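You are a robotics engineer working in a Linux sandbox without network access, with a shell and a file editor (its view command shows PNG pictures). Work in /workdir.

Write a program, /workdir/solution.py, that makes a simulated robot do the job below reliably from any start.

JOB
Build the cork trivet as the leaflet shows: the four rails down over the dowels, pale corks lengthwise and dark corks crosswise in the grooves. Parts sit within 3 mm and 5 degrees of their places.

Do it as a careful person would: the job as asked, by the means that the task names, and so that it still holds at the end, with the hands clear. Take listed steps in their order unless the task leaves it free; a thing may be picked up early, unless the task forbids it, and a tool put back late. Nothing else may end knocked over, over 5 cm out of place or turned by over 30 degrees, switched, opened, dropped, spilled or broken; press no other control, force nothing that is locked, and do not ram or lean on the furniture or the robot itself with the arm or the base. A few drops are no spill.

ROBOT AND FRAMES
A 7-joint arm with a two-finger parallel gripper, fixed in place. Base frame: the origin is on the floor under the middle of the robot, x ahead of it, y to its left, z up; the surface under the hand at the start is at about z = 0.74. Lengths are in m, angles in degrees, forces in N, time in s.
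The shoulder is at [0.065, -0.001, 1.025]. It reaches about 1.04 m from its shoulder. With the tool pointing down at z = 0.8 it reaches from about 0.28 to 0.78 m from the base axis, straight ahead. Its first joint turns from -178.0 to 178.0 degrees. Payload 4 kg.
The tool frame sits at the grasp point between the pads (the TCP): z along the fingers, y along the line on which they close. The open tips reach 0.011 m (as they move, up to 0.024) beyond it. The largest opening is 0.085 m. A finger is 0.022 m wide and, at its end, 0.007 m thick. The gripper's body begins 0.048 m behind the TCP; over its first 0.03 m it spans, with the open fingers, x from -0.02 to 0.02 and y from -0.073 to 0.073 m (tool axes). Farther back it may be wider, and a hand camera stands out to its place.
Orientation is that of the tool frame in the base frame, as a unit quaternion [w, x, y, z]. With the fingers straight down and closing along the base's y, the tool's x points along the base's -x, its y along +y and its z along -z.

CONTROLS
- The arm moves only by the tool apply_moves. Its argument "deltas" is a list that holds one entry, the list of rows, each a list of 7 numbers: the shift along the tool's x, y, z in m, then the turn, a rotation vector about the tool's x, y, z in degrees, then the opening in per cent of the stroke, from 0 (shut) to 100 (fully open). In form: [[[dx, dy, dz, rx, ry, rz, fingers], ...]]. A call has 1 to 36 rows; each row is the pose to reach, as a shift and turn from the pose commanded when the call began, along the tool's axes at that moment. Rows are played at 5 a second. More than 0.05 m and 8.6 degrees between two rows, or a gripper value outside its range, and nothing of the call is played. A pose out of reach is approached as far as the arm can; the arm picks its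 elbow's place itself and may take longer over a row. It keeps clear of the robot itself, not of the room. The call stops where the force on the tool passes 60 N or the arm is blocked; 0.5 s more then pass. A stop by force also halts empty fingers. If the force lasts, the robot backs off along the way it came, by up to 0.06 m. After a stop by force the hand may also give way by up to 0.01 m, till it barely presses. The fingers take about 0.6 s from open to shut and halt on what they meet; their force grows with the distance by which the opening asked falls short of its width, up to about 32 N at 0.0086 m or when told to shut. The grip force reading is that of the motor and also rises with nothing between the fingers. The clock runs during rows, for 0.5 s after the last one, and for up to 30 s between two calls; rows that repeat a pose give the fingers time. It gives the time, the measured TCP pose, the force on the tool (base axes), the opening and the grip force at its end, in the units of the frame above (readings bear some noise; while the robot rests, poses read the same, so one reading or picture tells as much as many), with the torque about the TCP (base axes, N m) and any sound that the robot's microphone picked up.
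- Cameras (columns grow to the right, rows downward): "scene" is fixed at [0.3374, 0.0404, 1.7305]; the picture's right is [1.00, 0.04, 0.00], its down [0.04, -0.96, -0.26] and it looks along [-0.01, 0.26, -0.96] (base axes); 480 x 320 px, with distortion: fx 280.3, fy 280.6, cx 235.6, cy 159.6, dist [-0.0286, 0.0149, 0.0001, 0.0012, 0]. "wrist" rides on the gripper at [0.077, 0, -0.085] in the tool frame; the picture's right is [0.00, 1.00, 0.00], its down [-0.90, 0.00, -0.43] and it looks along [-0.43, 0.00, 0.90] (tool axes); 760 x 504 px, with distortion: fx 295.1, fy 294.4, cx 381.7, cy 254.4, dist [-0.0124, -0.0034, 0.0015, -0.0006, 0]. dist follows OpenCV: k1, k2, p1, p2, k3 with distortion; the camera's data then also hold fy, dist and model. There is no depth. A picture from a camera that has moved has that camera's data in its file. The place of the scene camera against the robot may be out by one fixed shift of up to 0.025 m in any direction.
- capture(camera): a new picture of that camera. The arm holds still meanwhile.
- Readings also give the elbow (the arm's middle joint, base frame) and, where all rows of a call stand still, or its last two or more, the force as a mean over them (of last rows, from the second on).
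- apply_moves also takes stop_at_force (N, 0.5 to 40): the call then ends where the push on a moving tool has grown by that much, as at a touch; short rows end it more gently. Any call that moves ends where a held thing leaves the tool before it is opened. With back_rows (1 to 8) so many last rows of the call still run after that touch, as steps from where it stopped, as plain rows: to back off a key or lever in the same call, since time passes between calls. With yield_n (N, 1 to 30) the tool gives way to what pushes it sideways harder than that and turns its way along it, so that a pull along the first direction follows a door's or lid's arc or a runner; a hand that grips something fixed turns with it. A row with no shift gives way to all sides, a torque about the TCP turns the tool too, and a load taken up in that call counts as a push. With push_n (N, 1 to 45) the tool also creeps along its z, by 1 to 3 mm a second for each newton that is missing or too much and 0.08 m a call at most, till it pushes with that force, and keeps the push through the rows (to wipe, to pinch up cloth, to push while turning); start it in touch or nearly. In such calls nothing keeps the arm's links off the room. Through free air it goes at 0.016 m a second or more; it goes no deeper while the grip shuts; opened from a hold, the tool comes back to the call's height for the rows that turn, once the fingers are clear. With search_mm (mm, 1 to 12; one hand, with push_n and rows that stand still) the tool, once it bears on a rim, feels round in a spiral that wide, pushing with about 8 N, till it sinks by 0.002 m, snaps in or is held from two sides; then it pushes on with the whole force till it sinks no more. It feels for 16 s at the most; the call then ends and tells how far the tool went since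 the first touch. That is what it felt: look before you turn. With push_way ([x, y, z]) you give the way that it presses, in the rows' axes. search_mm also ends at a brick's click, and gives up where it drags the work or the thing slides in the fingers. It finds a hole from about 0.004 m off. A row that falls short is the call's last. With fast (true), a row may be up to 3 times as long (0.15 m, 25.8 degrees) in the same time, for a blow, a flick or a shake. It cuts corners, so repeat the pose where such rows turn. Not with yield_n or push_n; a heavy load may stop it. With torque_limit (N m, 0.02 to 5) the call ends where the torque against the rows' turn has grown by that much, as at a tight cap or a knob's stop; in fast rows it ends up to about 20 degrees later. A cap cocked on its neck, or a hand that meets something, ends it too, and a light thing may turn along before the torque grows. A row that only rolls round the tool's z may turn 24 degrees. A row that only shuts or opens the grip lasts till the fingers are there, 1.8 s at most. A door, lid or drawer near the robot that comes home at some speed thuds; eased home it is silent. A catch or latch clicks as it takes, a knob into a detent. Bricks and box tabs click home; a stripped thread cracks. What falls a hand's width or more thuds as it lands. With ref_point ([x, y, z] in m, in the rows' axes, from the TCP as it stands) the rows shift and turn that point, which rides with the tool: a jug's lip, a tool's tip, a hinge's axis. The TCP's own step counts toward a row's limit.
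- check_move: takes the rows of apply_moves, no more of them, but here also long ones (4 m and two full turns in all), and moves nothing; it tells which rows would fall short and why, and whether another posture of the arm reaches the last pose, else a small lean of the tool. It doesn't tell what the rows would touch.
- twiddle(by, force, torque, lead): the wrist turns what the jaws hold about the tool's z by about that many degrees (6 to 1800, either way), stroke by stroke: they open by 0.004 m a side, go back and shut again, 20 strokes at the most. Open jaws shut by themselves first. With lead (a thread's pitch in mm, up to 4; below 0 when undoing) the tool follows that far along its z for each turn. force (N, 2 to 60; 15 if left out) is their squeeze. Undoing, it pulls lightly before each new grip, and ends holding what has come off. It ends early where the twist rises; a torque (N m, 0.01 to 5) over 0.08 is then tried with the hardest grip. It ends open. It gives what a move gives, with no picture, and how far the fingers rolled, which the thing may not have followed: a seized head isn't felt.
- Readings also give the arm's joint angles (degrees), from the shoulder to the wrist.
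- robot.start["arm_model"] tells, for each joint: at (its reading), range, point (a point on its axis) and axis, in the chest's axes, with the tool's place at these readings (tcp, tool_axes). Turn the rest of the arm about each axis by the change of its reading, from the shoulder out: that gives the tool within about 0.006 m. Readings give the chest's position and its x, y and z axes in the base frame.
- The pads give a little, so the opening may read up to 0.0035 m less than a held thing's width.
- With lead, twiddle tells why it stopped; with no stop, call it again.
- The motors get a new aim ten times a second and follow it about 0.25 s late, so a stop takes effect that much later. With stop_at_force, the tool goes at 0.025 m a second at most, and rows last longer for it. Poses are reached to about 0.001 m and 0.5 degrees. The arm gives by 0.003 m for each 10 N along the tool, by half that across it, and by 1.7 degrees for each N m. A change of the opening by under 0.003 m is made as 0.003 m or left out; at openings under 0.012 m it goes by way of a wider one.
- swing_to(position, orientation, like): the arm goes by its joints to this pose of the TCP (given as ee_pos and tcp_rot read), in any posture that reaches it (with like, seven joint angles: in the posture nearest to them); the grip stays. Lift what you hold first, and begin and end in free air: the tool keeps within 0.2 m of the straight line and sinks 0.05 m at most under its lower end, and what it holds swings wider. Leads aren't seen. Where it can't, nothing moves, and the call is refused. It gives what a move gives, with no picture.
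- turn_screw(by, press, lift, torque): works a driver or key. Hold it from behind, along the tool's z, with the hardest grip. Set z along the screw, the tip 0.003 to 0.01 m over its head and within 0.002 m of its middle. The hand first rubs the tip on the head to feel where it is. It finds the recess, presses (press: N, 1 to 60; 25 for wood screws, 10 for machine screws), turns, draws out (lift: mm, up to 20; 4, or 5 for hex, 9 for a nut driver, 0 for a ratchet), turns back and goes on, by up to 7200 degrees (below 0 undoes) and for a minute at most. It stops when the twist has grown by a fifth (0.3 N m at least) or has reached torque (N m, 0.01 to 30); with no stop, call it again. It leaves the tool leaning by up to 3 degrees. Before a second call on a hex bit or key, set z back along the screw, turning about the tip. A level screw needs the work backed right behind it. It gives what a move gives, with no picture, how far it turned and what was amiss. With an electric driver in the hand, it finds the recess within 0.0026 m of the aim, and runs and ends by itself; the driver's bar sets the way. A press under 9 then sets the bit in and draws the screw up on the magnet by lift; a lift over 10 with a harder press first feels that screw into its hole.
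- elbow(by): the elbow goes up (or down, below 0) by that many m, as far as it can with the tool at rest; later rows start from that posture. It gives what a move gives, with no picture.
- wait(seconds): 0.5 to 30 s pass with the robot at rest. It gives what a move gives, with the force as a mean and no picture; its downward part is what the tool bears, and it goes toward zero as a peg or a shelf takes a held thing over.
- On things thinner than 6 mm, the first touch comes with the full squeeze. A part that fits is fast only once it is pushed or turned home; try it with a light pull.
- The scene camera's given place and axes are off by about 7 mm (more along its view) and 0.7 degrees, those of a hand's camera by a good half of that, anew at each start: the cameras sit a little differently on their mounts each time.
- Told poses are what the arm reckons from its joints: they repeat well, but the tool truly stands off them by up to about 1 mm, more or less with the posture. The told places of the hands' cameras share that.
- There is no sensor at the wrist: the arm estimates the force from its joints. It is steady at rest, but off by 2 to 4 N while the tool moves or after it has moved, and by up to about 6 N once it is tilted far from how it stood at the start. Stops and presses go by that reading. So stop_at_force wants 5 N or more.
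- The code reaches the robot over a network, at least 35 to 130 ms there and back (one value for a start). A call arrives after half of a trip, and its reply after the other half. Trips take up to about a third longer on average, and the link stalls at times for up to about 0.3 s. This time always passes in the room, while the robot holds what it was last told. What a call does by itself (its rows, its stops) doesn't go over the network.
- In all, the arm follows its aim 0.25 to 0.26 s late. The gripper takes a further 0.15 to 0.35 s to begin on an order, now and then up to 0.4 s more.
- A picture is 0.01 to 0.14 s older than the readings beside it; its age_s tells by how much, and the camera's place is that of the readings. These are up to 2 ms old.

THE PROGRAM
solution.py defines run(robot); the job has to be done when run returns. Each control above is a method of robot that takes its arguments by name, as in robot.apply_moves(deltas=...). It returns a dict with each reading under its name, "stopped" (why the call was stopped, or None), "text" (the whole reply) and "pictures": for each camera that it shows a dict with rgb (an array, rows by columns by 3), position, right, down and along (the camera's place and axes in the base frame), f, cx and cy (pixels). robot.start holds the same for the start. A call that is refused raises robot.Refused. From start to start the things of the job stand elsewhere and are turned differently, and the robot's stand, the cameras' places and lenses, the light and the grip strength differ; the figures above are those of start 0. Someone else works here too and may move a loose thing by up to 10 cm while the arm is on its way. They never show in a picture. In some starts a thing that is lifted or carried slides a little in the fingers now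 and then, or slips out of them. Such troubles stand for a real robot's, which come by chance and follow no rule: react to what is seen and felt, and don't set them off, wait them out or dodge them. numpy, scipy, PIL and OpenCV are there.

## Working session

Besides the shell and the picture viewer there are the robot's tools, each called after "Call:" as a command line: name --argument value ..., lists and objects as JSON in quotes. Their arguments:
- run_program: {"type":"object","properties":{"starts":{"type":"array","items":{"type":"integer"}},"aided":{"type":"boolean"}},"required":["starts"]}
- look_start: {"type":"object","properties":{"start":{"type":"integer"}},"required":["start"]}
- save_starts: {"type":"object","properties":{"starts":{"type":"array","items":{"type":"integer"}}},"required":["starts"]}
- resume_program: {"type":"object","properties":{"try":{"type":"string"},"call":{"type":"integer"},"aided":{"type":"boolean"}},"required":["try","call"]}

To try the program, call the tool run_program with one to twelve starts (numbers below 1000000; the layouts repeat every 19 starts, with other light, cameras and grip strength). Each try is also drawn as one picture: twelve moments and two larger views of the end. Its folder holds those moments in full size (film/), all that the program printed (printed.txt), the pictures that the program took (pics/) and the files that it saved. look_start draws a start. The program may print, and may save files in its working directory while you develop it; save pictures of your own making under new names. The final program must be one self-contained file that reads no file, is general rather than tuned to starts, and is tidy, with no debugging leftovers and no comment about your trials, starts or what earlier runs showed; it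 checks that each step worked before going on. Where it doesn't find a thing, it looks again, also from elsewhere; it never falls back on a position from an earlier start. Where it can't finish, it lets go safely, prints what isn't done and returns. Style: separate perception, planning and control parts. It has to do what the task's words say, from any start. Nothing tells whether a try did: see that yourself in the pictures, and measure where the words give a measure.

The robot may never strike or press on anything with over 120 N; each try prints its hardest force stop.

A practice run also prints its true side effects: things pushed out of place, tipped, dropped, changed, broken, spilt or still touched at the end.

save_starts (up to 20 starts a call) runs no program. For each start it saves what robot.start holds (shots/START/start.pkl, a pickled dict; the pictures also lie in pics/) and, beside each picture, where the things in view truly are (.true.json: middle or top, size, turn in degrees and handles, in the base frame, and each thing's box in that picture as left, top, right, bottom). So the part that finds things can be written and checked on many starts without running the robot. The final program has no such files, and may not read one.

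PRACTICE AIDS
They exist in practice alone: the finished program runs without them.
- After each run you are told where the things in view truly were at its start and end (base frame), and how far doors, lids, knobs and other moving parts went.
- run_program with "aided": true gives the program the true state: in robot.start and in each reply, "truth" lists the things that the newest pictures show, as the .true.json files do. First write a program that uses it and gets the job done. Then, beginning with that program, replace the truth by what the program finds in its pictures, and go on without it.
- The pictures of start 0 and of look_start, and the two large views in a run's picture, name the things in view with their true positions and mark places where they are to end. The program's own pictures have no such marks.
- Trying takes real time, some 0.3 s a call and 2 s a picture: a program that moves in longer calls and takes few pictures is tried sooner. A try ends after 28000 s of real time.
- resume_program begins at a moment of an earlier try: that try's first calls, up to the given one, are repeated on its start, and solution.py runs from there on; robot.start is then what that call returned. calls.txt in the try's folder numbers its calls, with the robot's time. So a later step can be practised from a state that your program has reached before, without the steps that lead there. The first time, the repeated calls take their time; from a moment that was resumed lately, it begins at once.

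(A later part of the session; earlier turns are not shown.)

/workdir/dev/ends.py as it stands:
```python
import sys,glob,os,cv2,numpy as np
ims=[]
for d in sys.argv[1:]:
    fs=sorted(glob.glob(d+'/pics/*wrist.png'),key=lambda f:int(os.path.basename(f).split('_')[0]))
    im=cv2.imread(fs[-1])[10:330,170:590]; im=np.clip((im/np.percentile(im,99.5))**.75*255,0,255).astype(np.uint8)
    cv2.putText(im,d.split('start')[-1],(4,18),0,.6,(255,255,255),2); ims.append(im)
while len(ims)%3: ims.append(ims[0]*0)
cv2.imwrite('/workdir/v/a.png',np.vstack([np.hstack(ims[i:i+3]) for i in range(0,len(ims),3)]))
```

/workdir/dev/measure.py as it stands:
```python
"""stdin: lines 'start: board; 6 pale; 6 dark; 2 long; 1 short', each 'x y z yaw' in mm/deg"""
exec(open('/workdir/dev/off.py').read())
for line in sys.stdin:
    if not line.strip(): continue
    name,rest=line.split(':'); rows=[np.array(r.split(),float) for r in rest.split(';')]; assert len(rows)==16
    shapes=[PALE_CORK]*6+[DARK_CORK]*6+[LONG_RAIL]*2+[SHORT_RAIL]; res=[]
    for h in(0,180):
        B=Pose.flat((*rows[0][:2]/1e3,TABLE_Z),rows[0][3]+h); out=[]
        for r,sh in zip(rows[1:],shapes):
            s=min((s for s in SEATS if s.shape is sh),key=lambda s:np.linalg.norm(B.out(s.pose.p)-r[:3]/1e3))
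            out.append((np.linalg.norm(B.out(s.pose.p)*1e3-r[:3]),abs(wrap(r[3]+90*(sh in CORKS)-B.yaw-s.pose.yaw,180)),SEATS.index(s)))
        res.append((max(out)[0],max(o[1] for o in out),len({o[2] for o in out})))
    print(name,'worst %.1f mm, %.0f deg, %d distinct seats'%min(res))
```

View /workdir/v/a.png

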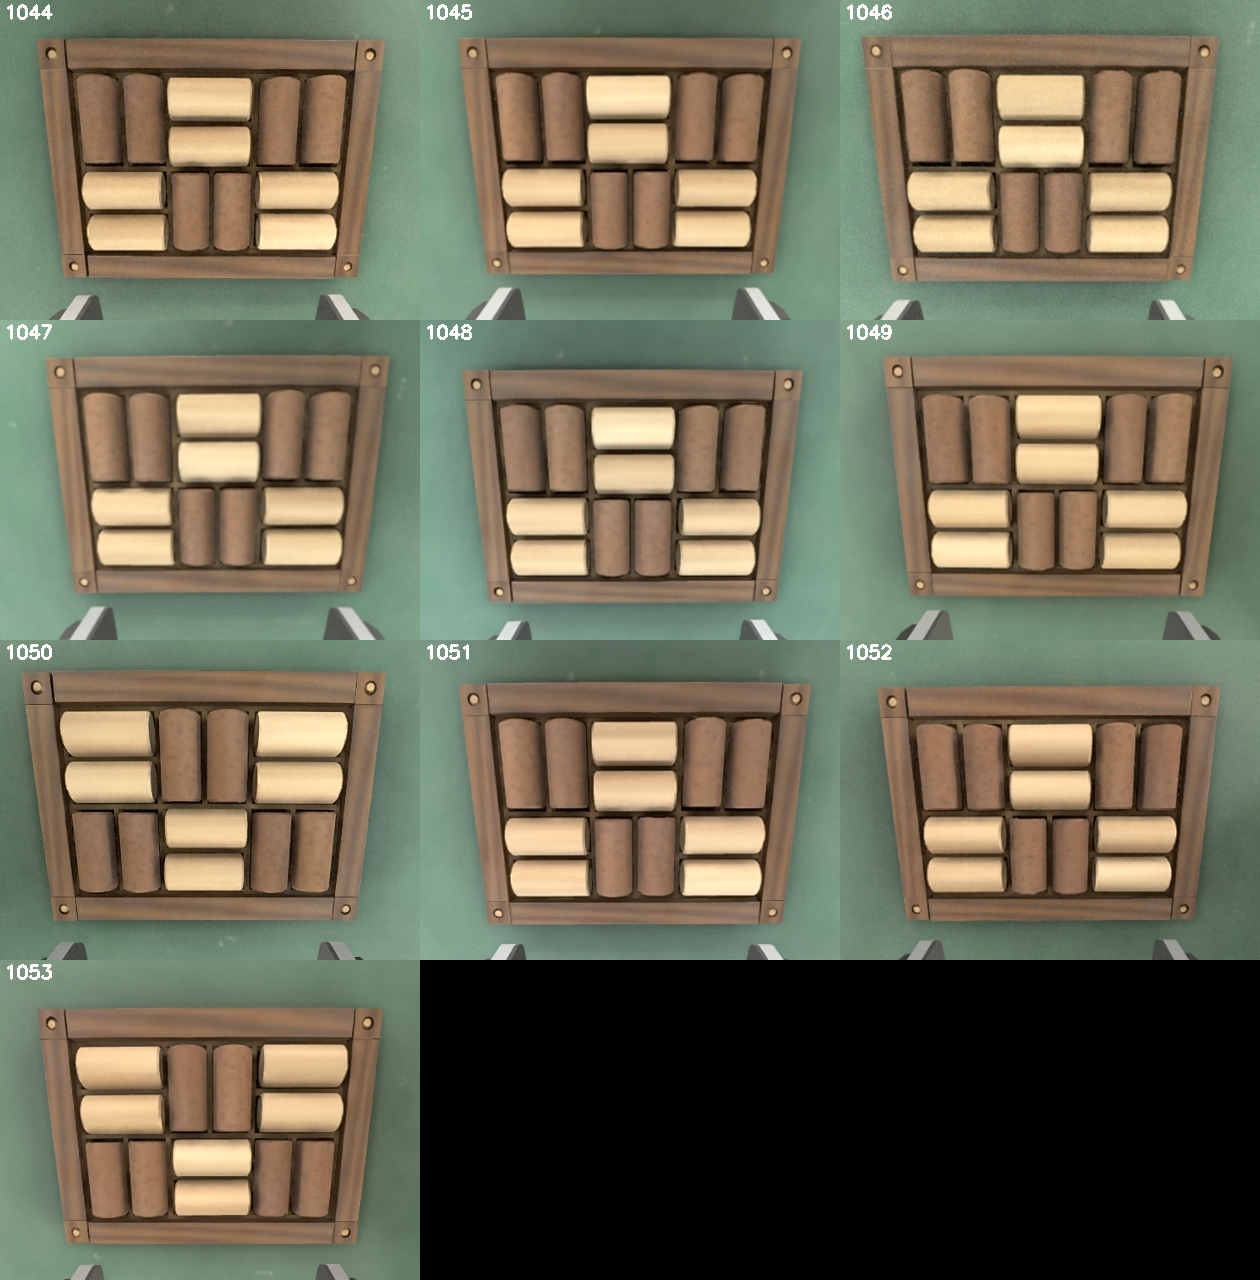

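Call:
run_program --starts '[1054,1055,1056,1057,1058,1059,1060,1061,1062]'

```text
start 1054: the program ran to its end; ended at 565 s after 343 calls; force stops 0; side effects: none; picture: runs/049_start1054/film.png
truly, at the start (base frame, m): trivet board middle [0.423, 0.019, 0.752], turned 95.0 degrees; pale trivet cork middle [0.406, 0.372, 0.756], turned 7.0 degrees; pale trivet cork middle [0.462, 0.382, 0.756], turned 10.0 degrees; pale trivet cork middle [0.518, 0.392, 0.756], turned 13.0 degrees; pale trivet cork middle [0.421, 0.288, 0.756], turned 7.0 degrees; pale trivet cork middle [0.477, 0.299, 0.756], turned 10.0 degrees; pale trivet cork middle [0.533, 0.309, 0.756], turned 13.0 degrees; dark trivet cork middle [0.419, -0.198, 0.756], turned 79.0 degrees; dark trivet cork middle [0.411, -0.255, 0.756], turned 82.0 degrees; dark trivet cork middle [0.403, -0.311, 0.756], turned 85.0 degrees; dark trivet cork middle [0.503, -0.21, 0.756], turned 79.0 degrees; dark trivet cork middle [0.495, -0.267, 0.756], turned 82.0 degrees; dark trivet cork middle [0.487, -0.323, 0.756], turned 85.0 degrees; long frame rail middle [0.285, 0.029, 0.748], turned -105.0 degrees; long frame rail middle [0.315, 0.294, 0.748], turned -97.0 degrees; short frame rail middle [0.589, 0.132, 0.748], turned -65.0 degrees
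truly, at the end (base frame, m): trivet board middle [0.421, 0.018, 0.752], turned 95.0 degrees; pale trivet cork middle [0.379, 0.016, 0.76], turned 5.0 degrees; pale trivet cork middle [0.43, 0.075, 0.76], turned 5.0 degrees; pale trivet cork middle [0.458, 0.077, 0.76], turned 5.0 degrees; pale trivet cork middle [0.467, -0.033, 0.76], turned 5.0 degrees; pale trivet cork middle [0.439, -0.036, 0.76], turned 5.0 degrees; pale trivet cork middle [0.407, 0.019, 0.76], turned 5.0 degrees; dark trivet cork middle [0.389, 0.085, 0.76], turned -85.0 degrees; dark trivet cork middle [0.448, 0.035, 0.76], turned -86.0 degrees; dark trivet cork middle [0.398, -0.026, 0.76], turned 95.0 degrees; dark trivet cork middle [0.389, 0.058, 0.76], turned -85.0 degrees; dark trivet cork middle [0.45, 0.007, 0.76], turned 94.0 degrees; dark trivet cork middle [0.4, -0.053, 0.76], turned 95.0 degrees; long frame rail middle [0.356, 0.013, 0.756], turned 95.0 degrees; long frame rail middle [0.487, 0.023, 0.756], turned 95.0 degrees; short frame rail middle [0.429, -0.075, 0.756], turned 4.0 degrees
The trivet is built.

start 1055: the program ran to its end; ended at 507 s after 308 calls; force stops 0; side effects: none; picture: runs/049_start1055/film.png
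truly, at the start (base frame, m): trivet board middle [0.497, -0.116, 0.752], turned -89.0 degrees; pale trivet cork middle [0.392, 0.251, 0.756], turned -3.0 degrees; pale trivet cork middle [0.449, 0.25, 0.756], turned 0.0 degrees; pale trivet cork middle [0.506, 0.25, 0.756], turned 3.0 degrees; pale trivet cork middle [0.392, 0.166, 0.756], turned -3.0 degrees; pale trivet cork middle [0.449, 0.165, 0.756], turned 0.0 degrees; pale trivet cork middle [0.506, 0.165, 0.756], turned 3.0 degrees; dark trivet cork middle [0.387, -0.388, 0.756], turned 102.0 degrees; dark trivet cork middle [0.402, -0.443, 0.756], turned 105.0 degrees; dark trivet cork middle [0.417, -0.498, 0.756], turned 108.0 degrees; dark trivet cork middle [0.47, -0.366, 0.756], turned 102.0 degrees; dark trivet cork middle [0.484, -0.421, 0.756], turned 105.0 degrees; dark trivet cork middle [0.499, -0.476, 0.756], turned 108.0 degrees; long frame rail middle [0.266, -0.122, 0.748], turned -98.0 degrees; long frame rail middle [0.366, -0.12, 0.748], turned -85.0 degrees; short frame rail middle [0.464, 0.05, 0.748], turned -157.0 degrees
truly, at the end (base frame, m): trivet board middle [0.497, -0.117, 0.752], turned -89.0 degrees; pale trivet cork middle [0.454, -0.062, 0.76], turned 1.0 degrees; pale trivet cork middle [0.482, -0.061, 0.76], turned 1.0 degrees; pale trivet cork middle [0.511, -0.116, 0.76], turned 1.0 degrees; pale trivet cork middle [0.538, -0.116, 0.76], turned 1.0 degrees; pale trivet cork middle [0.484, -0.172, 0.76], turned 0.0 degrees; pale trivet cork middle [0.456, -0.172, 0.76], turned 1.0 degrees; dark trivet cork middle [0.525, -0.075, 0.76], turned 91.0 degrees; dark trivet cork middle [0.469, -0.131, 0.76], turned 91.0 degrees; dark trivet cork middle [0.525, -0.186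, 0.76], turned 91.0 degrees; dark trivet cork middle [0.524, -0.047, 0.76], turned 91.0 degrees; dark trivet cork middle [0.47, -0.103, 0.76], turned 91.0 degrees; dark trivet cork middle [0.525, -0.158, 0.76], turned 91.0 degrees; long frame rail middle [0.431, -0.118, 0.756], turned -89.0 degrees; long frame rail middle [0.563, -0.116, 0.756], turned -89.0 degrees; short frame rail middle [0.498, -0.21, 0.756], turned -180.0 degrees
The trivet is built.

start 1056: the program ran to its end; ended at 616 s after 361 calls; force stops 0; side effects: none; picture: runs/049_start1056/film.png
truly, at the start (base frame, m): trivet board middle [0.494, 0.388, 0.752], turned -48.0 degrees; pale trivet cork middle [0.202, 0.567, 0.756], turned 34.0 degrees; pale trivet cork middle [0.247, 0.601, 0.756], turned 37.0 degrees; pale trivet cork middle [0.293, 0.636, 0.756], turned 40.0 degrees; pale trivet cork middle [0.254, 0.499, 0.756], turned 34.0 degrees; pale trivet cork middle [0.299, 0.534, 0.756], turned 37.0 degrees; pale trivet cork middle [0.344, 0.568, 0.756], turned 40.0 degrees; dark trivet cork middle [0.682, 0.214, 0.756], turned 124.0 degrees; dark trivet cork middle [0.716, 0.169, 0.756], turned 127.0 degrees; dark trivet cork middle [0.751, 0.123, 0.756], turned 130.0 degrees; dark trivet cork middle [0.749, 0.266, 0.756], turned 124.0 degrees; dark trivet cork middle [0.784, 0.22, 0.756], turned 127.0 degrees; dark trivet cork middle [0.819, 0.175, 0.756], turned 130.0 degrees; long frame rail middle [0.486, 0.172, 0.748], turned -53.0 degrees; long frame rail middle [0.435, 0.293, 0.748], turned -45.0 degrees; short frame rail middle [0.513, 0.568, 0.748], turned 120.0 degrees
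truly, at the end (base frame, m): trivet board middle [0.494, 0.388, 0.752], turned -48.0 degrees; pale trivet cork middle [0.426, 0.401, 0.76], turned 42.0 degrees; pale trivet cork middle [0.447, 0.42, 0.76], turned 42.0 degrees; pale trivet cork middle [0.504, 0.397, 0.76], turned 42.0 degrees; pale trivet cork middle [0.525, 0.415, 0.76], turned 42.0 degrees; pale trivet cork middle [0.522, 0.337, 0.76], turned 42.0 degrees; pale trivet cork middle [0.501, 0.319, 0.76], turned 42.0 degrees; dark trivet cork middle [0.468, 0.459, 0.76], turned -48.0 degrees; dark trivet cork middle [0.464, 0.38, 0.76], turned -48.0 degrees; dark trivet cork middle [0.544, 0.376, 0.76], turned 132.0 degrees; dark trivet cork middle [0.486, 0.438, 0.76], turned -48.0 degrees; dark trivet cork middle [0.484, 0.359, 0.76], turned 132.0 degrees; dark trivet cork middle [0.561, 0.356, 0.76], turned 132.0 degrees; long frame rail middle [0.445, 0.344, 0.756], turned -48.0 degrees; long frame rail middle [0.543, 0.433, 0.756], turned -48.0 degrees; short frame rail middle [0.431, 0.458, 0.756], turned 42.0 degrees
Trouble: the short rail is not where it was seen.
The trivet is built.

start 1057: the program ran to its end; ended at 517 s after 313 calls; force stops 0; side effects: none; picture: runs/049_start1057/film.png
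truly, at the start (base frame, m): trivet board middle [0.488, 0.267, 0.752], turned 139.0 degrees; pale trivet cork middle [0.197, 0.443, 0.756], turned 42.0 degrees; pale trivet cork middle [0.237, 0.484, 0.756], turned 45.0 degrees; pale trivet cork middle [0.278, 0.524, 0.756], turned 48.0 degrees; pale trivet cork middle [0.258, 0.383, 0.756], turned 42.0 degrees; pale trivet cork middle [0.298, 0.424, 0.756], turned 45.0 degrees; pale trivet cork middle [0.338, 0.464, 0.756], turned 48.0 degrees; dark trivet cork middle [0.601, -0.023, 0.756], turned 149.0 degrees; dark trivet cork middle [0.652, -0.05, 0.756], turned 152.0 degrees; dark trivet cork middle [0.702, -0.076, 0.756], turned 155.0 degrees; dark trivet cork middle [0.641, 0.052, 0.756], turned 149.0 degrees; dark trivet cork middle [0.691, 0.026, 0.756], turned 152.0 degrees; dark trivet cork middle [0.742, -0.001, 0.756], turned 155.0 degrees; long frame rail middle [0.396, 0.093, 0.748], turned 136.0 degrees; long frame rail middle [0.407, 0.173, 0.748], turned -47.0 degrees; short frame rail middle [0.174, 0.333, 0.748], turned 127.0 degrees
truly, at the end (base frame, m): trivet board middle [0.489, 0.268, 0.752], turned 139.0 degrees; pale trivet cork middle [0.474, 0.336, 0.76], turned 49.0 degrees; pale trivet cork middle [0.462, 0.236, 0.76], turned 49.0 degrees; pale trivet cork middle [0.456, 0.314, 0.76], turned 49.0 degrees; pale trivet cork middle [0.479, 0.258, 0.76], turned 49.0 degrees; pale trivet cork middle [0.558, 0.263, 0.76], turned -131.0 degrees; pale trivet cork middle [0.54, 0.241, 0.76], turned 49.0 degrees; dark trivet cork middle [0.497, 0.299, 0.76], turned 139.0 degrees; dark trivet cork middle [0.519, 0.28, 0.76], turned 139.0 degrees; dark trivet cork middle [0.524,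 0.202, 0.76], turned 139.0 degrees; dark trivet cork middle [0.419, 0.293, 0.76], turned 139.0 degrees; dark trivet cork middle [0.44, 0.275, 0.76], turned 139.0 degrees; dark trivet cork middle [0.502, 0.219, 0.76], turned 139.0 degrees; long frame rail middle [0.445, 0.218, 0.756], turned 139.0 degrees; long frame rail middle [0.532, 0.317, 0.756], turned -41.0 degrees; short frame rail middle [0.559, 0.206, 0.756], turned 49.0 degrees
The trivet is built.

start 1058: the program ran to its end; ended at 639 s after 359 calls; force stops 0; side effects: none; picture: runs/049_start1058/film.png
truly, at the start (base frame, m): trivet board middle [0.496, -0.037, 0.752], turned -94.0 degrees; pale trivet cork middle [0.454, 0.385, 0.756], turned -20.0 degrees; pale trivet cork middle [0.508, 0.368, 0.756], turned -17.0 degrees; pale trivet cork middle [0.563, 0.351, 0.756], turned -14.0 degrees; pale trivet cork middle [0.429, 0.304, 0.756], turned -20.0 degrees; pale trivet cork middle [0.483, 0.287, 0.756], turned -17.0 degrees; pale trivet cork middle [0.537, 0.269, 0.756], turned -14.0 degrees; dark trivet cork middle [0.555, -0.271, 0.756], turned 72.0 degrees; dark trivet cork middle [0.541, -0.327, 0.756], turned 75.0 degrees; dark trivet cork middle [0.526, -0.382, 0.756], turned 78.0 degrees; dark trivet cork middle [0.637, -0.293, 0.756], turned 72.0 degrees; dark trivet cork middle [0.623, -0.348, 0.756], turned 75.0 degrees; dark trivet cork middle [0.609, -0.403, 0.756], turned 78.0 degrees; long frame rail middle [0.297, 0.157, 0.748], turned -94.0 degrees; long frame rail middle [0.338, -0.102, 0.748], turned -78.0 degrees; short frame rail middle [0.549, 0.139, 0.748], turned 155.0 degrees
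truly, at the end (base frame, m): trivet board middle [0.494, -0.038, 0.752], turned -94.0 degrees; pale trivet cork middle [0.484, 0.018, 0.76], turned -4.0 degrees; pale trivet cork middle [0.508, -0.039, 0.76], turned -4.0 degrees; pale trivet cork middle [0.457, 0.019, 0.76], turned -4.0 degrees; pale trivet cork middle [0.535, -0.04, 0.76], turned -4.0 degrees; pale trivet cork middle [0.477, -0.092, 0.76], turned -4.0 degrees; pale trivet cork middle [0.448, -0.09, 0.76], turned -4.0 degrees; dark trivet cork middle [0.528, 0.03, 0.76], turned -94.0 degrees; dark trivet cork middle [0.525, 0.002, 0.76], turned -94.0 degrees; dark trivet cork middle [0.467, -0.05, 0.76], turned 86.0 degrees; dark trivet cork middle [0.469, -0.022, 0.76], turned 86.0 degrees; dark trivet cork middle [0.52, -0.082, 0.76], turned -94.0 degrees; dark trivet cork middle [0.519, -0.109, 0.76], turned 86.0 degrees; long frame rail middle [0.428, -0.033, 0.756], turned 86.0 degrees; long frame rail middle [0.56, -0.042, 0.756], turned -94.0 degrees; short frame rail middle [0.5, 0.056, 0.756], turned 176.0 degrees
Trouble: the fingers did not close on the long rail as planned.
The trivet is built.

start 1059: the program ran to its end; ended at 517 s after 313 calls; force stops 0; side effects: none; picture: runs/049_start1059/film.png
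truly, at the start (base frame, m): trivet board middle [0.379, 0.371, 0.752], turned -46.0 degrees; pale trivet cork middle [0.042, 0.617, 0.756], turned 20.0 degrees; pale trivet cork middle [0.095, 0.639, 0.756], turned 23.0 degrees; pale trivet cork middle [0.147, 0.662, 0.756], turned 26.0 degrees; pale trivet cork middle [0.076, 0.539, 0.756], turned 20.0 degrees; pale trivet cork middle [0.128, 0.561, 0.756], turned 23.0 degrees; pale trivet cork middle [0.181, 0.584, 0.756], turned 26.0 degrees; dark trivet cork middle [0.495, 0.171, 0.756], turned 128.0 degrees; dark trivet cork middle [0.532, 0.128, 0.756], turned 131.0 degrees; dark trivet cork middle [0.569, 0.085, 0.756], turned 134.0 degrees; dark trivet cork middle [0.559, 0.227, 0.756], turned 128.0 degrees; dark trivet cork middle [0.597, 0.184, 0.756], turned 131.0 degrees; dark trivet cork middle [0.634, 0.14, 0.756], turned 134.0 degrees; long frame rail middle [0.302, 0.216, 0.748], turned 134.0 degrees; long frame rail middle [0.253, 0.312, 0.748], turned -45.0 degrees; short frame rail middle [0.2, 0.249, 0.748], turned 134.0 degrees
truly, at the end (base frame, m): trivet board middle [0.378, 0.371, 0.752], turned -46.0 degrees; pale trivet cork middle [0.33, 0.401, 0.76], turned 44.0 degrees; pale trivet cork middle [0.31, 0.382, 0.76], turned 44.0 degrees; pale trivet cork middle [0.388, 0.381, 0.76], turned 44.0 degrees; pale trivet cork middle [0.408, 0.399, 0.76], turned 44.0 degrees; pale trivet cork middle [0.408, 0.32, 0.76], turned 44.0 degrees; pale trivet cork middle [0.388, 0.301, 0.76], turned 44.0 degrees; dark trivet cork middle [0.351, 0.441, 0.76], turned -45.0 degrees; dark trivet cork middle [0.349, 0.362, 0.76], turned 134.0 degrees; dark trivet cork middle [0.428, 0.36, 0.76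], turned -46.0 degrees; dark trivet cork middle [0.369, 0.42, 0.76], turned -46.0 degrees; dark trivet cork middle [0.368, 0.341, 0.76], turned 134.0 degrees; dark trivet cork middle [0.446, 0.34, 0.76], turned 134.0 degrees; long frame rail middle [0.331, 0.325, 0.756], turned -46.0 degrees; long frame rail middle [0.425, 0.417, 0.756], turned -46.0 degrees; short frame rail middle [0.444, 0.304, 0.756], turned 44.0 degrees
The trivet is built.

start 1060: the program ran to its end; ended at 682 s after 387 calls; force stops 0; side effects: none; picture: runs/049_start1060/film.png
truly, at the start (base frame, m): trivet board middle [0.428, 0.372, 0.752], turned -114.0 degrees; pale trivet cork middle [0.109, 0.505, 0.756], turned 42.0 degrees; pale trivet cork middle [0.15, 0.545, 0.756], turned 45.0 degrees; pale trivet cork middle [0.191, 0.585, 0.756], turned 48.0 degrees; pale trivet cork middle [0.169, 0.445, 0.756], turned 42.0 degrees; pale trivet cork middle [0.21, 0.485, 0.756], turned 45.0 degrees; pale trivet cork middle [0.25, 0.525, 0.756], turned 48.0 degrees; dark trivet cork middle [0.587, 0.052, 0.756], turned 120.0 degrees; dark trivet cork middle [0.619, 0.004, 0.756], turned 123.0 degrees; dark trivet cork middle [0.65, -0.043, 0.756], turned 126.0 degrees; dark trivet cork middle [0.659, 0.098, 0.756], turned 120.0 degrees; dark trivet cork middle [0.69, 0.051, 0.756], turned 123.0 degrees; dark trivet cork middle [0.721, 0.003, 0.756], turned 126.0 degrees; long frame rail middle [0.305, 0.181, 0.748], turned -42.0 degrees; long frame rail middle [0.33, 0.227, 0.748], turned -39.0 degrees; short frame rail middle [0.355, 0.621, 0.748], turned -42.0 degrees
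truly, at the end (base frame, m): trivet board middle [0.427, 0.372, 0.752], turned -115.0 degrees; pale trivet cork middle [0.412, 0.44, 0.76], turned -25.0 degrees; pale trivet cork middle [0.366, 0.339, 0.76], turned -25.0 degrees; pale trivet cork middle [0.391, 0.329, 0.76], turned -25.0 degrees; pale trivet cork middle [0.438, 0.43, 0.76], turned -25.0 degrees; pale trivet cork middle [0.44, 0.367, 0.76], turned -25.0 degrees; pale trivet cork middle [0.465, 0.355, 0.76], turned -25.0 degrees; dark trivet cork middle [0.409, 0.396, 0.76], turned -115.0 degrees; dark trivet cork middle [0.482, 0.423, 0.76], turned -115.0 degrees; dark trivet cork middle [0.424, 0.297, 0.76], turned 65.0 degrees; dark trivet cork middle [0.397, 0.371, 0.76], turned -115.0 degrees; dark trivet cork middle [0.47, 0.399, 0.76], turned -115.0 degrees; dark trivet cork middle [0.435, 0.323, 0.76], turned -115.0 degrees; long frame rail middle [0.367, 0.4, 0.756], turned 65.0 degrees; long frame rail middle [0.487, 0.345, 0.756], turned 65.0 degrees; short frame rail middle [0.389, 0.288, 0.756], turned 155.0 degrees
Trouble: the short rail slipped out of the fingers.
Trouble: no short rail is in sight.
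Trouble: no short rail is in sight.
The trivet is built.

start 1061: the program ran to its end; ended at 529 s after 312 calls; force stops 0; side effects: none; picture: runs/049_start1061/film.png
truly, at the start (base frame, m): trivet board middle [0.478, 0.383, 0.752], turned -110.0 degrees; pale trivet cork middle [0.193, 0.511, 0.756], turned 38.0 degrees; pale trivet cork middle [0.237, 0.549, 0.756], turned 41.0 degrees; pale trivet cork middle [0.28, 0.586, 0.756], turned 44.0 degrees; pale trivet cork middle [0.249, 0.447, 0.756], turned 38.0 degrees; pale trivet cork middle [0.292, 0.484, 0.756], turned 41.0 degrees; pale trivet cork middle [0.335, 0.521, 0.756], turned 44.0 degrees; dark trivet cork middle [0.626, 0.082, 0.756], turned 139.0 degrees; dark trivet cork middle [0.672, 0.047, 0.756], turned 142.0 degrees; dark trivet cork middle [0.717, 0.012, 0.756], turned 145.0 degrees; dark trivet cork middle [0.679, 0.149, 0.756], turned 139.0 degrees; dark trivet cork middle [0.724, 0.114, 0.756], turned 142.0 degrees; dark trivet cork middle [0.769, 0.079, 0.756], turned 145.0 degrees; long frame rail middle [0.31, 0.26, 0.748], turned -39.0 degrees; long frame rail middle [0.424, 0.217, 0.748], turned -50.0 degrees; short frame rail middle [0.129, 0.629, 0.748], turned -129.0 degrees
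truly, at the end (base frame, m): trivet board middle [0.477, 0.384, 0.752], turned -110.0 degrees; pale trivet cork middle [0.456, 0.45, 0.76], turned -20.0 degrees; pale trivet cork middle [0.419, 0.347, 0.76], turned -20.0 degrees; pale trivet cork middle [0.445, 0.337, 0.76], turned -20.0 degrees; pale trivet cork middle [0.483, 0.44, 0.76], turned -20.0 degrees; pale trivet cork middle [0.49, 0.379, 0.76], turned -20.0 degrees; pale trivet cork middle [0.516, 0.37, 0.76], turned -20.0 degrees; dark trivet cork middle [0.527, 0.439, 0.76], turned -110.0 degrees; dark trivet cork middle [0.446, 0.381, 0.76], turned -110.0 degrees; dark trivet cork middle [0.489, 0.335, 0.76], turned -110.0 degrees; dark trivet cork middle [0.455, 0.407, 0.76], turned -110.0 degrees; dark trivet cork middle [0.517, 0.413, 0.76], turned -110.0 degrees; dark trivet cork middle [0.479, 0.309, 0.76], turned -110.0 degrees; long frame rail middle [0.539, 0.361, 0.756], turned 70.0 degrees; long frame rail middle [0.415, 0.407, 0.756], turned 70.0 degrees; short frame rail middle [0.445, 0.296, 0.756], turned 160.0 degrees
The trivet is built.

start 1062: the program ran to its end; ended at 519 s after 310 calls; force stops 0; side effects: none; picture: runs/049_start1062/film.png
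truly, at the start (base frame, m): trivet board middle [0.5, 0.296, 0.752], turned 46.0 degrees; pale trivet cork middle [0.119, 0.487, 0.756], turned 65.0 degrees; pale trivet cork middle [0.14, 0.54, 0.756], turned 68.0 degrees; pale trivet cork middle [0.161, 0.593, 0.756], turned 71.0 degrees; pale trivet cork middle [0.198, 0.455, 0.756], turned 65.0 degrees; pale trivet cork middle [0.219, 0.508, 0.756], turned 68.0 degrees; pale trivet cork middle [0.24, 0.561, 0.756], turned 71.0 degrees; dark trivet cork middle [0.595, 0.075, 0.756], turned 119.0 degrees; dark trivet cork middle [0.625, 0.026, 0.756], turned 122.0 degrees; dark trivet cork middle [0.655, -0.022, 0.756], turned 125.0 degrees; dark trivet cork middle [0.667, 0.12, 0.756], turned 119.0 degrees; dark trivet cork middle [0.697, 0.072, 0.756], turned 122.0 degrees; dark trivet cork middle [0.727, 0.023, 0.756], turned 125.0 degrees; long frame rail middle [0.311, 0.226, 0.748], turned -46.0 degrees; long frame rail middle [0.38, 0.089, 0.748], turned -46.0 degrees; short frame rail middle [0.335, 0.264, 0.748], turned -47.0 degrees
truly, at the end (base frame, m): trivet board middle [0.5, 0.297, 0.752], turned 46.0 degrees; pale trivet cork middle [0.548, 0.327, 0.76], turned -44.0 degrees; pale trivet cork middle [0.489, 0.305, 0.76], turned -44.0 degrees; pale trivet cork middle [0.468, 0.325, 0.76], turned -44.0 degrees; pale trivet cork middle [0.568, 0.308, 0.76], turned -44.0 degrees; pale trivet cork middle [0.491, 0.228, 0.76], turned -44.0 degrees; pale trivet cork middle [0.471, 0.246, 0.76], turned -44.0 degrees; dark trivet cork middle [0.528, 0.366, 0.76], turned -134.0 degrees; dark trivet cork middle [0.508, 0.346, 0.76], turned -134.0 degrees; dark trivet cork middle [0.51, 0.267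, 0.76], turned 46.0 degrees; dark trivet cork middle [0.432, 0.266, 0.76], turned -134.0 degrees; dark trivet cork middle [0.45, 0.286, 0.76], turned -134.0 degrees; dark trivet cork middle [0.53, 0.287, 0.76], turned -134.0 degrees; long frame rail middle [0.547, 0.251, 0.756], turned 46.0 degrees; long frame rail middle [0.452, 0.342, 0.756], turned 46.0 degrees; short frame rail middle [0.435, 0.229, 0.756], turned 136.0 degrees
The trivet is built.
```

```bash
cd /workdir && sha1sum solution.py runs/049_start1054/solution.py && python3 dev/measure.py <<'EOF'
1054: 421 18 752 95; 379 16 760 5; 430 75 760 5; 458 77 760 5; 467 -33 760 5; 439 -36 760 5; 407 19 760 5; 389 85 760 -85; 448 35 760 -86; 398 -26 760 95; 389 58 760 -85; 450 7 760 94; 400 -53 760 95; 356 13 756 95; 487 23 756 95; 429 -75 756 4
1055: 497 -117 752 -89; 454 -62 760 1; 482 -61 760 1; 511 -116 760 1; 538 -116 760 1; 484 -172 760 0; 456 -172 760 1; 525 -75 760 91; 469 -131 760 91; 525 -186 760 91; 524 -47 760 91; 470 -103 760 91; 525 -158 760 91; 431 -118 756 -89; 563 -116 756 -89; 498 -210 756 -180
1056: 494 388 752 -48; 426 401 760 42; 447 420 760 42; 504 397 760 42; 525 415 760 42; 522 337 760 42; 501 319 760 42; 468 459 760 -48; 464 380 760 -48; 544 376 760 132; 486 438 760 -48; 484 359 760 132; 561 356 760 132; 445 344 756 -48; 543 433 756 -48; 431 458 756 42
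1057: 489 268 752 139; 474 336 760 49; 462 236 760 49; 456 314 760 49; 479 258 760 49; 558 263 760 -131; 540 241 760 49; 497 299 760 139; 519 280 760 139; 524 202 760 139; 419 293 760 139; 440 275 760 139; 502 219 760 139; 445 218 756 139; 532 317 756 -41; 559 206 756 49
1058: 494 -38 752 -94; 484 18 760 -4; 508 -39 760 -4; 457 19 760 -4; 535 -40 760 -4; 477 -92 760 -4; 448 -90 760 -4; 528 30 760 -94; 525 2 760 -94; 467 -50 760 86; 469 -22 760 86; 520 -82 760 -94; 519 -109 760 86; 428 -33 756 86; 560 -42 756 -94; 500 56 756 176
1059: 378 371 752 -46; 330 401 760 44; 310 382 760 44; 388 381 760 44; 408 399 760 44; 408 320 760 44; 388 301 760 44; 351 441 760 -45; 349 362 760 134; 428 360 760 -46; 369 420 760 -46; 368 341 760 134; 446 340 760 134; 331 325 756 -46; 425 417 756 -46; 444 304 756 44
1060: 427 372 752 -115; 412 440 760 -25; 366 339 760 -25; 391 329 760 -25; 438 430 760 -25; 440 367 760 -25; 465 355 760 -25; 409 396 760 -115; 482 423 760 -115; 424 297 760 65; 397 371 760 -115; 470 399 760 -115; 435 323 760 -115; 367 400 756 65; 487 345 756 65; 389 288 756 155
1061: 477 384 752 -110; 456 450 760 -20; 419 347 760 -20; 445 337 760 -20; 483 440 760 -20; 490 379 760 -20; 516 370 760 -20; 527 439 760 -110; 446 381 760 -110; 489 335 760 -110; 455 407 760 -110; 517 413 760 -110; 479 309 760 -110; 539 361 756 70; 415 407 756 70; 445 296 756 160
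1062: 500 297 752 46; 548 327 760 -44; 489 305 760 -44; 468 325 760 -44; 568 308 760 -44; 491 228 760 -44; 471 246 760 -44; 528 366 760 -134; 508 346 760 -134; 510 267 760 46; 432 266 760 -134; 450 286 760 -134; 530 287 760 -134; 547 251 756 46; 452 342 756 46; 435 229 756 136
EOF
cat runs/048_*/printed.txt runs/049_*/printed.txt | sort | uniq -c; python3 dev/ends.py runs/049_start*
```

```text
34f21fea31d3cb536db3458480aca616d61e79f0  solution.py
34f21fea31d3cb536db3458480aca616d61e79f0  runs/049_start1054/solution.py
1054 worst 2.2 mm, 1 deg, 15 distinct seats
1055 worst 1.2 mm, 1 deg, 15 distinct seats
1056 worst 1.6 mm, 0 deg, 15 distinct seats
1057 worst 1.4 mm, 0 deg, 15 distinct seats
1058 worst 2.2 mm, 0 deg, 15 distinct seats
1059 worst 2.1 mm, 1 deg, 15 distinct seats
1060 worst 1.9 mm, 0 deg, 15 distinct seats
1061 worst 0.9 mm, 0 deg, 15 distinct seats
1062 worst 2.3 mm, 0 deg, 15 distinct seats
     19 The trivet is built.
      2 Trouble: no short rail is in sight.
      1 Trouble: the fingers did not close on the long rail as planned.
      2 Trouble: the fingers did not close on the short rail as planned.
      1 Trouble: the long rail slipped out of the fingers.
      3 Trouble: the short rail is not seen square in the fingers.
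      1 Trouble: the short rail is not where it was seen.
      1 Trouble: the short rail slipped out of the fingers.
```

View /workdir/v/a.png

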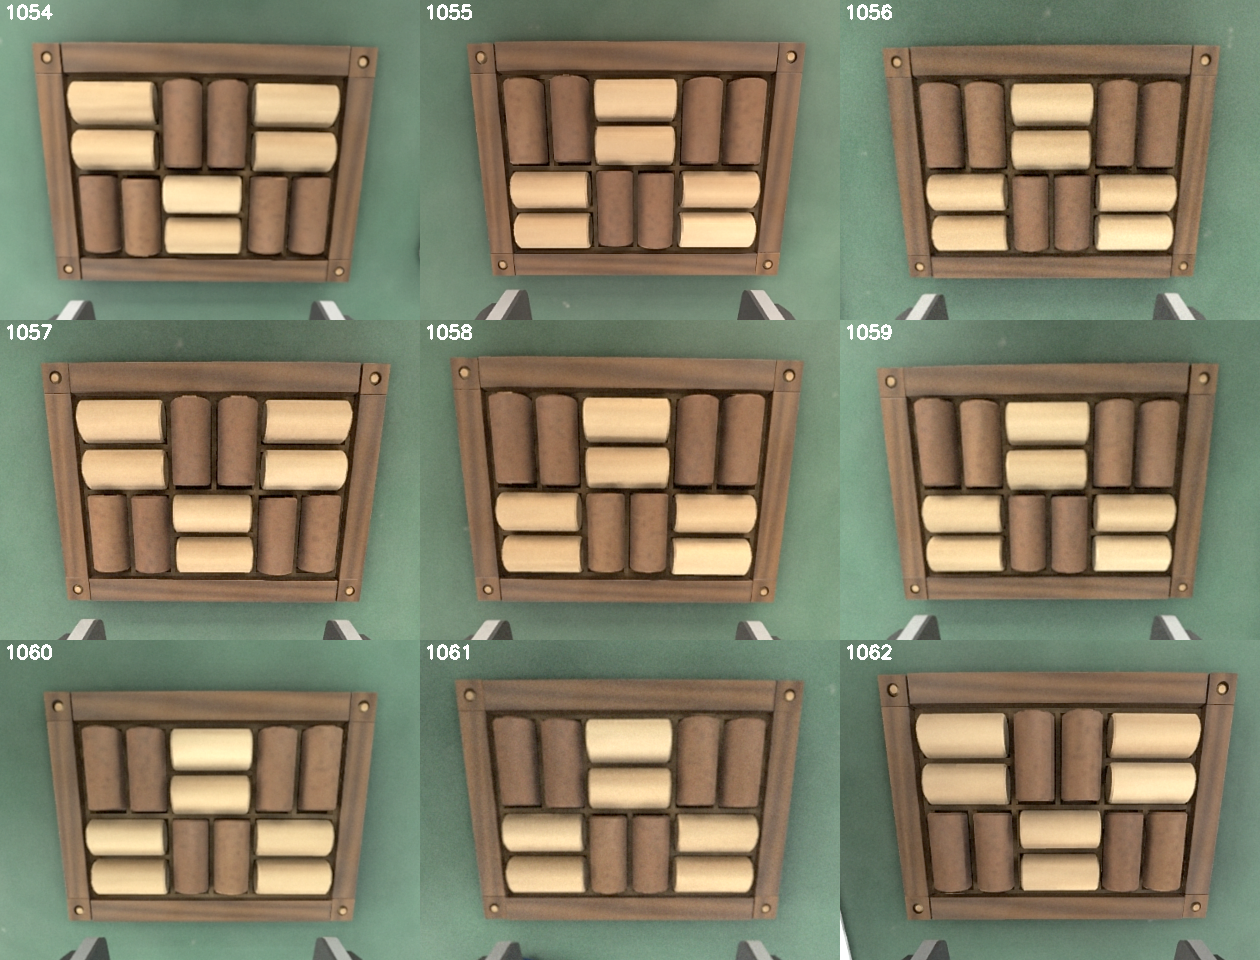

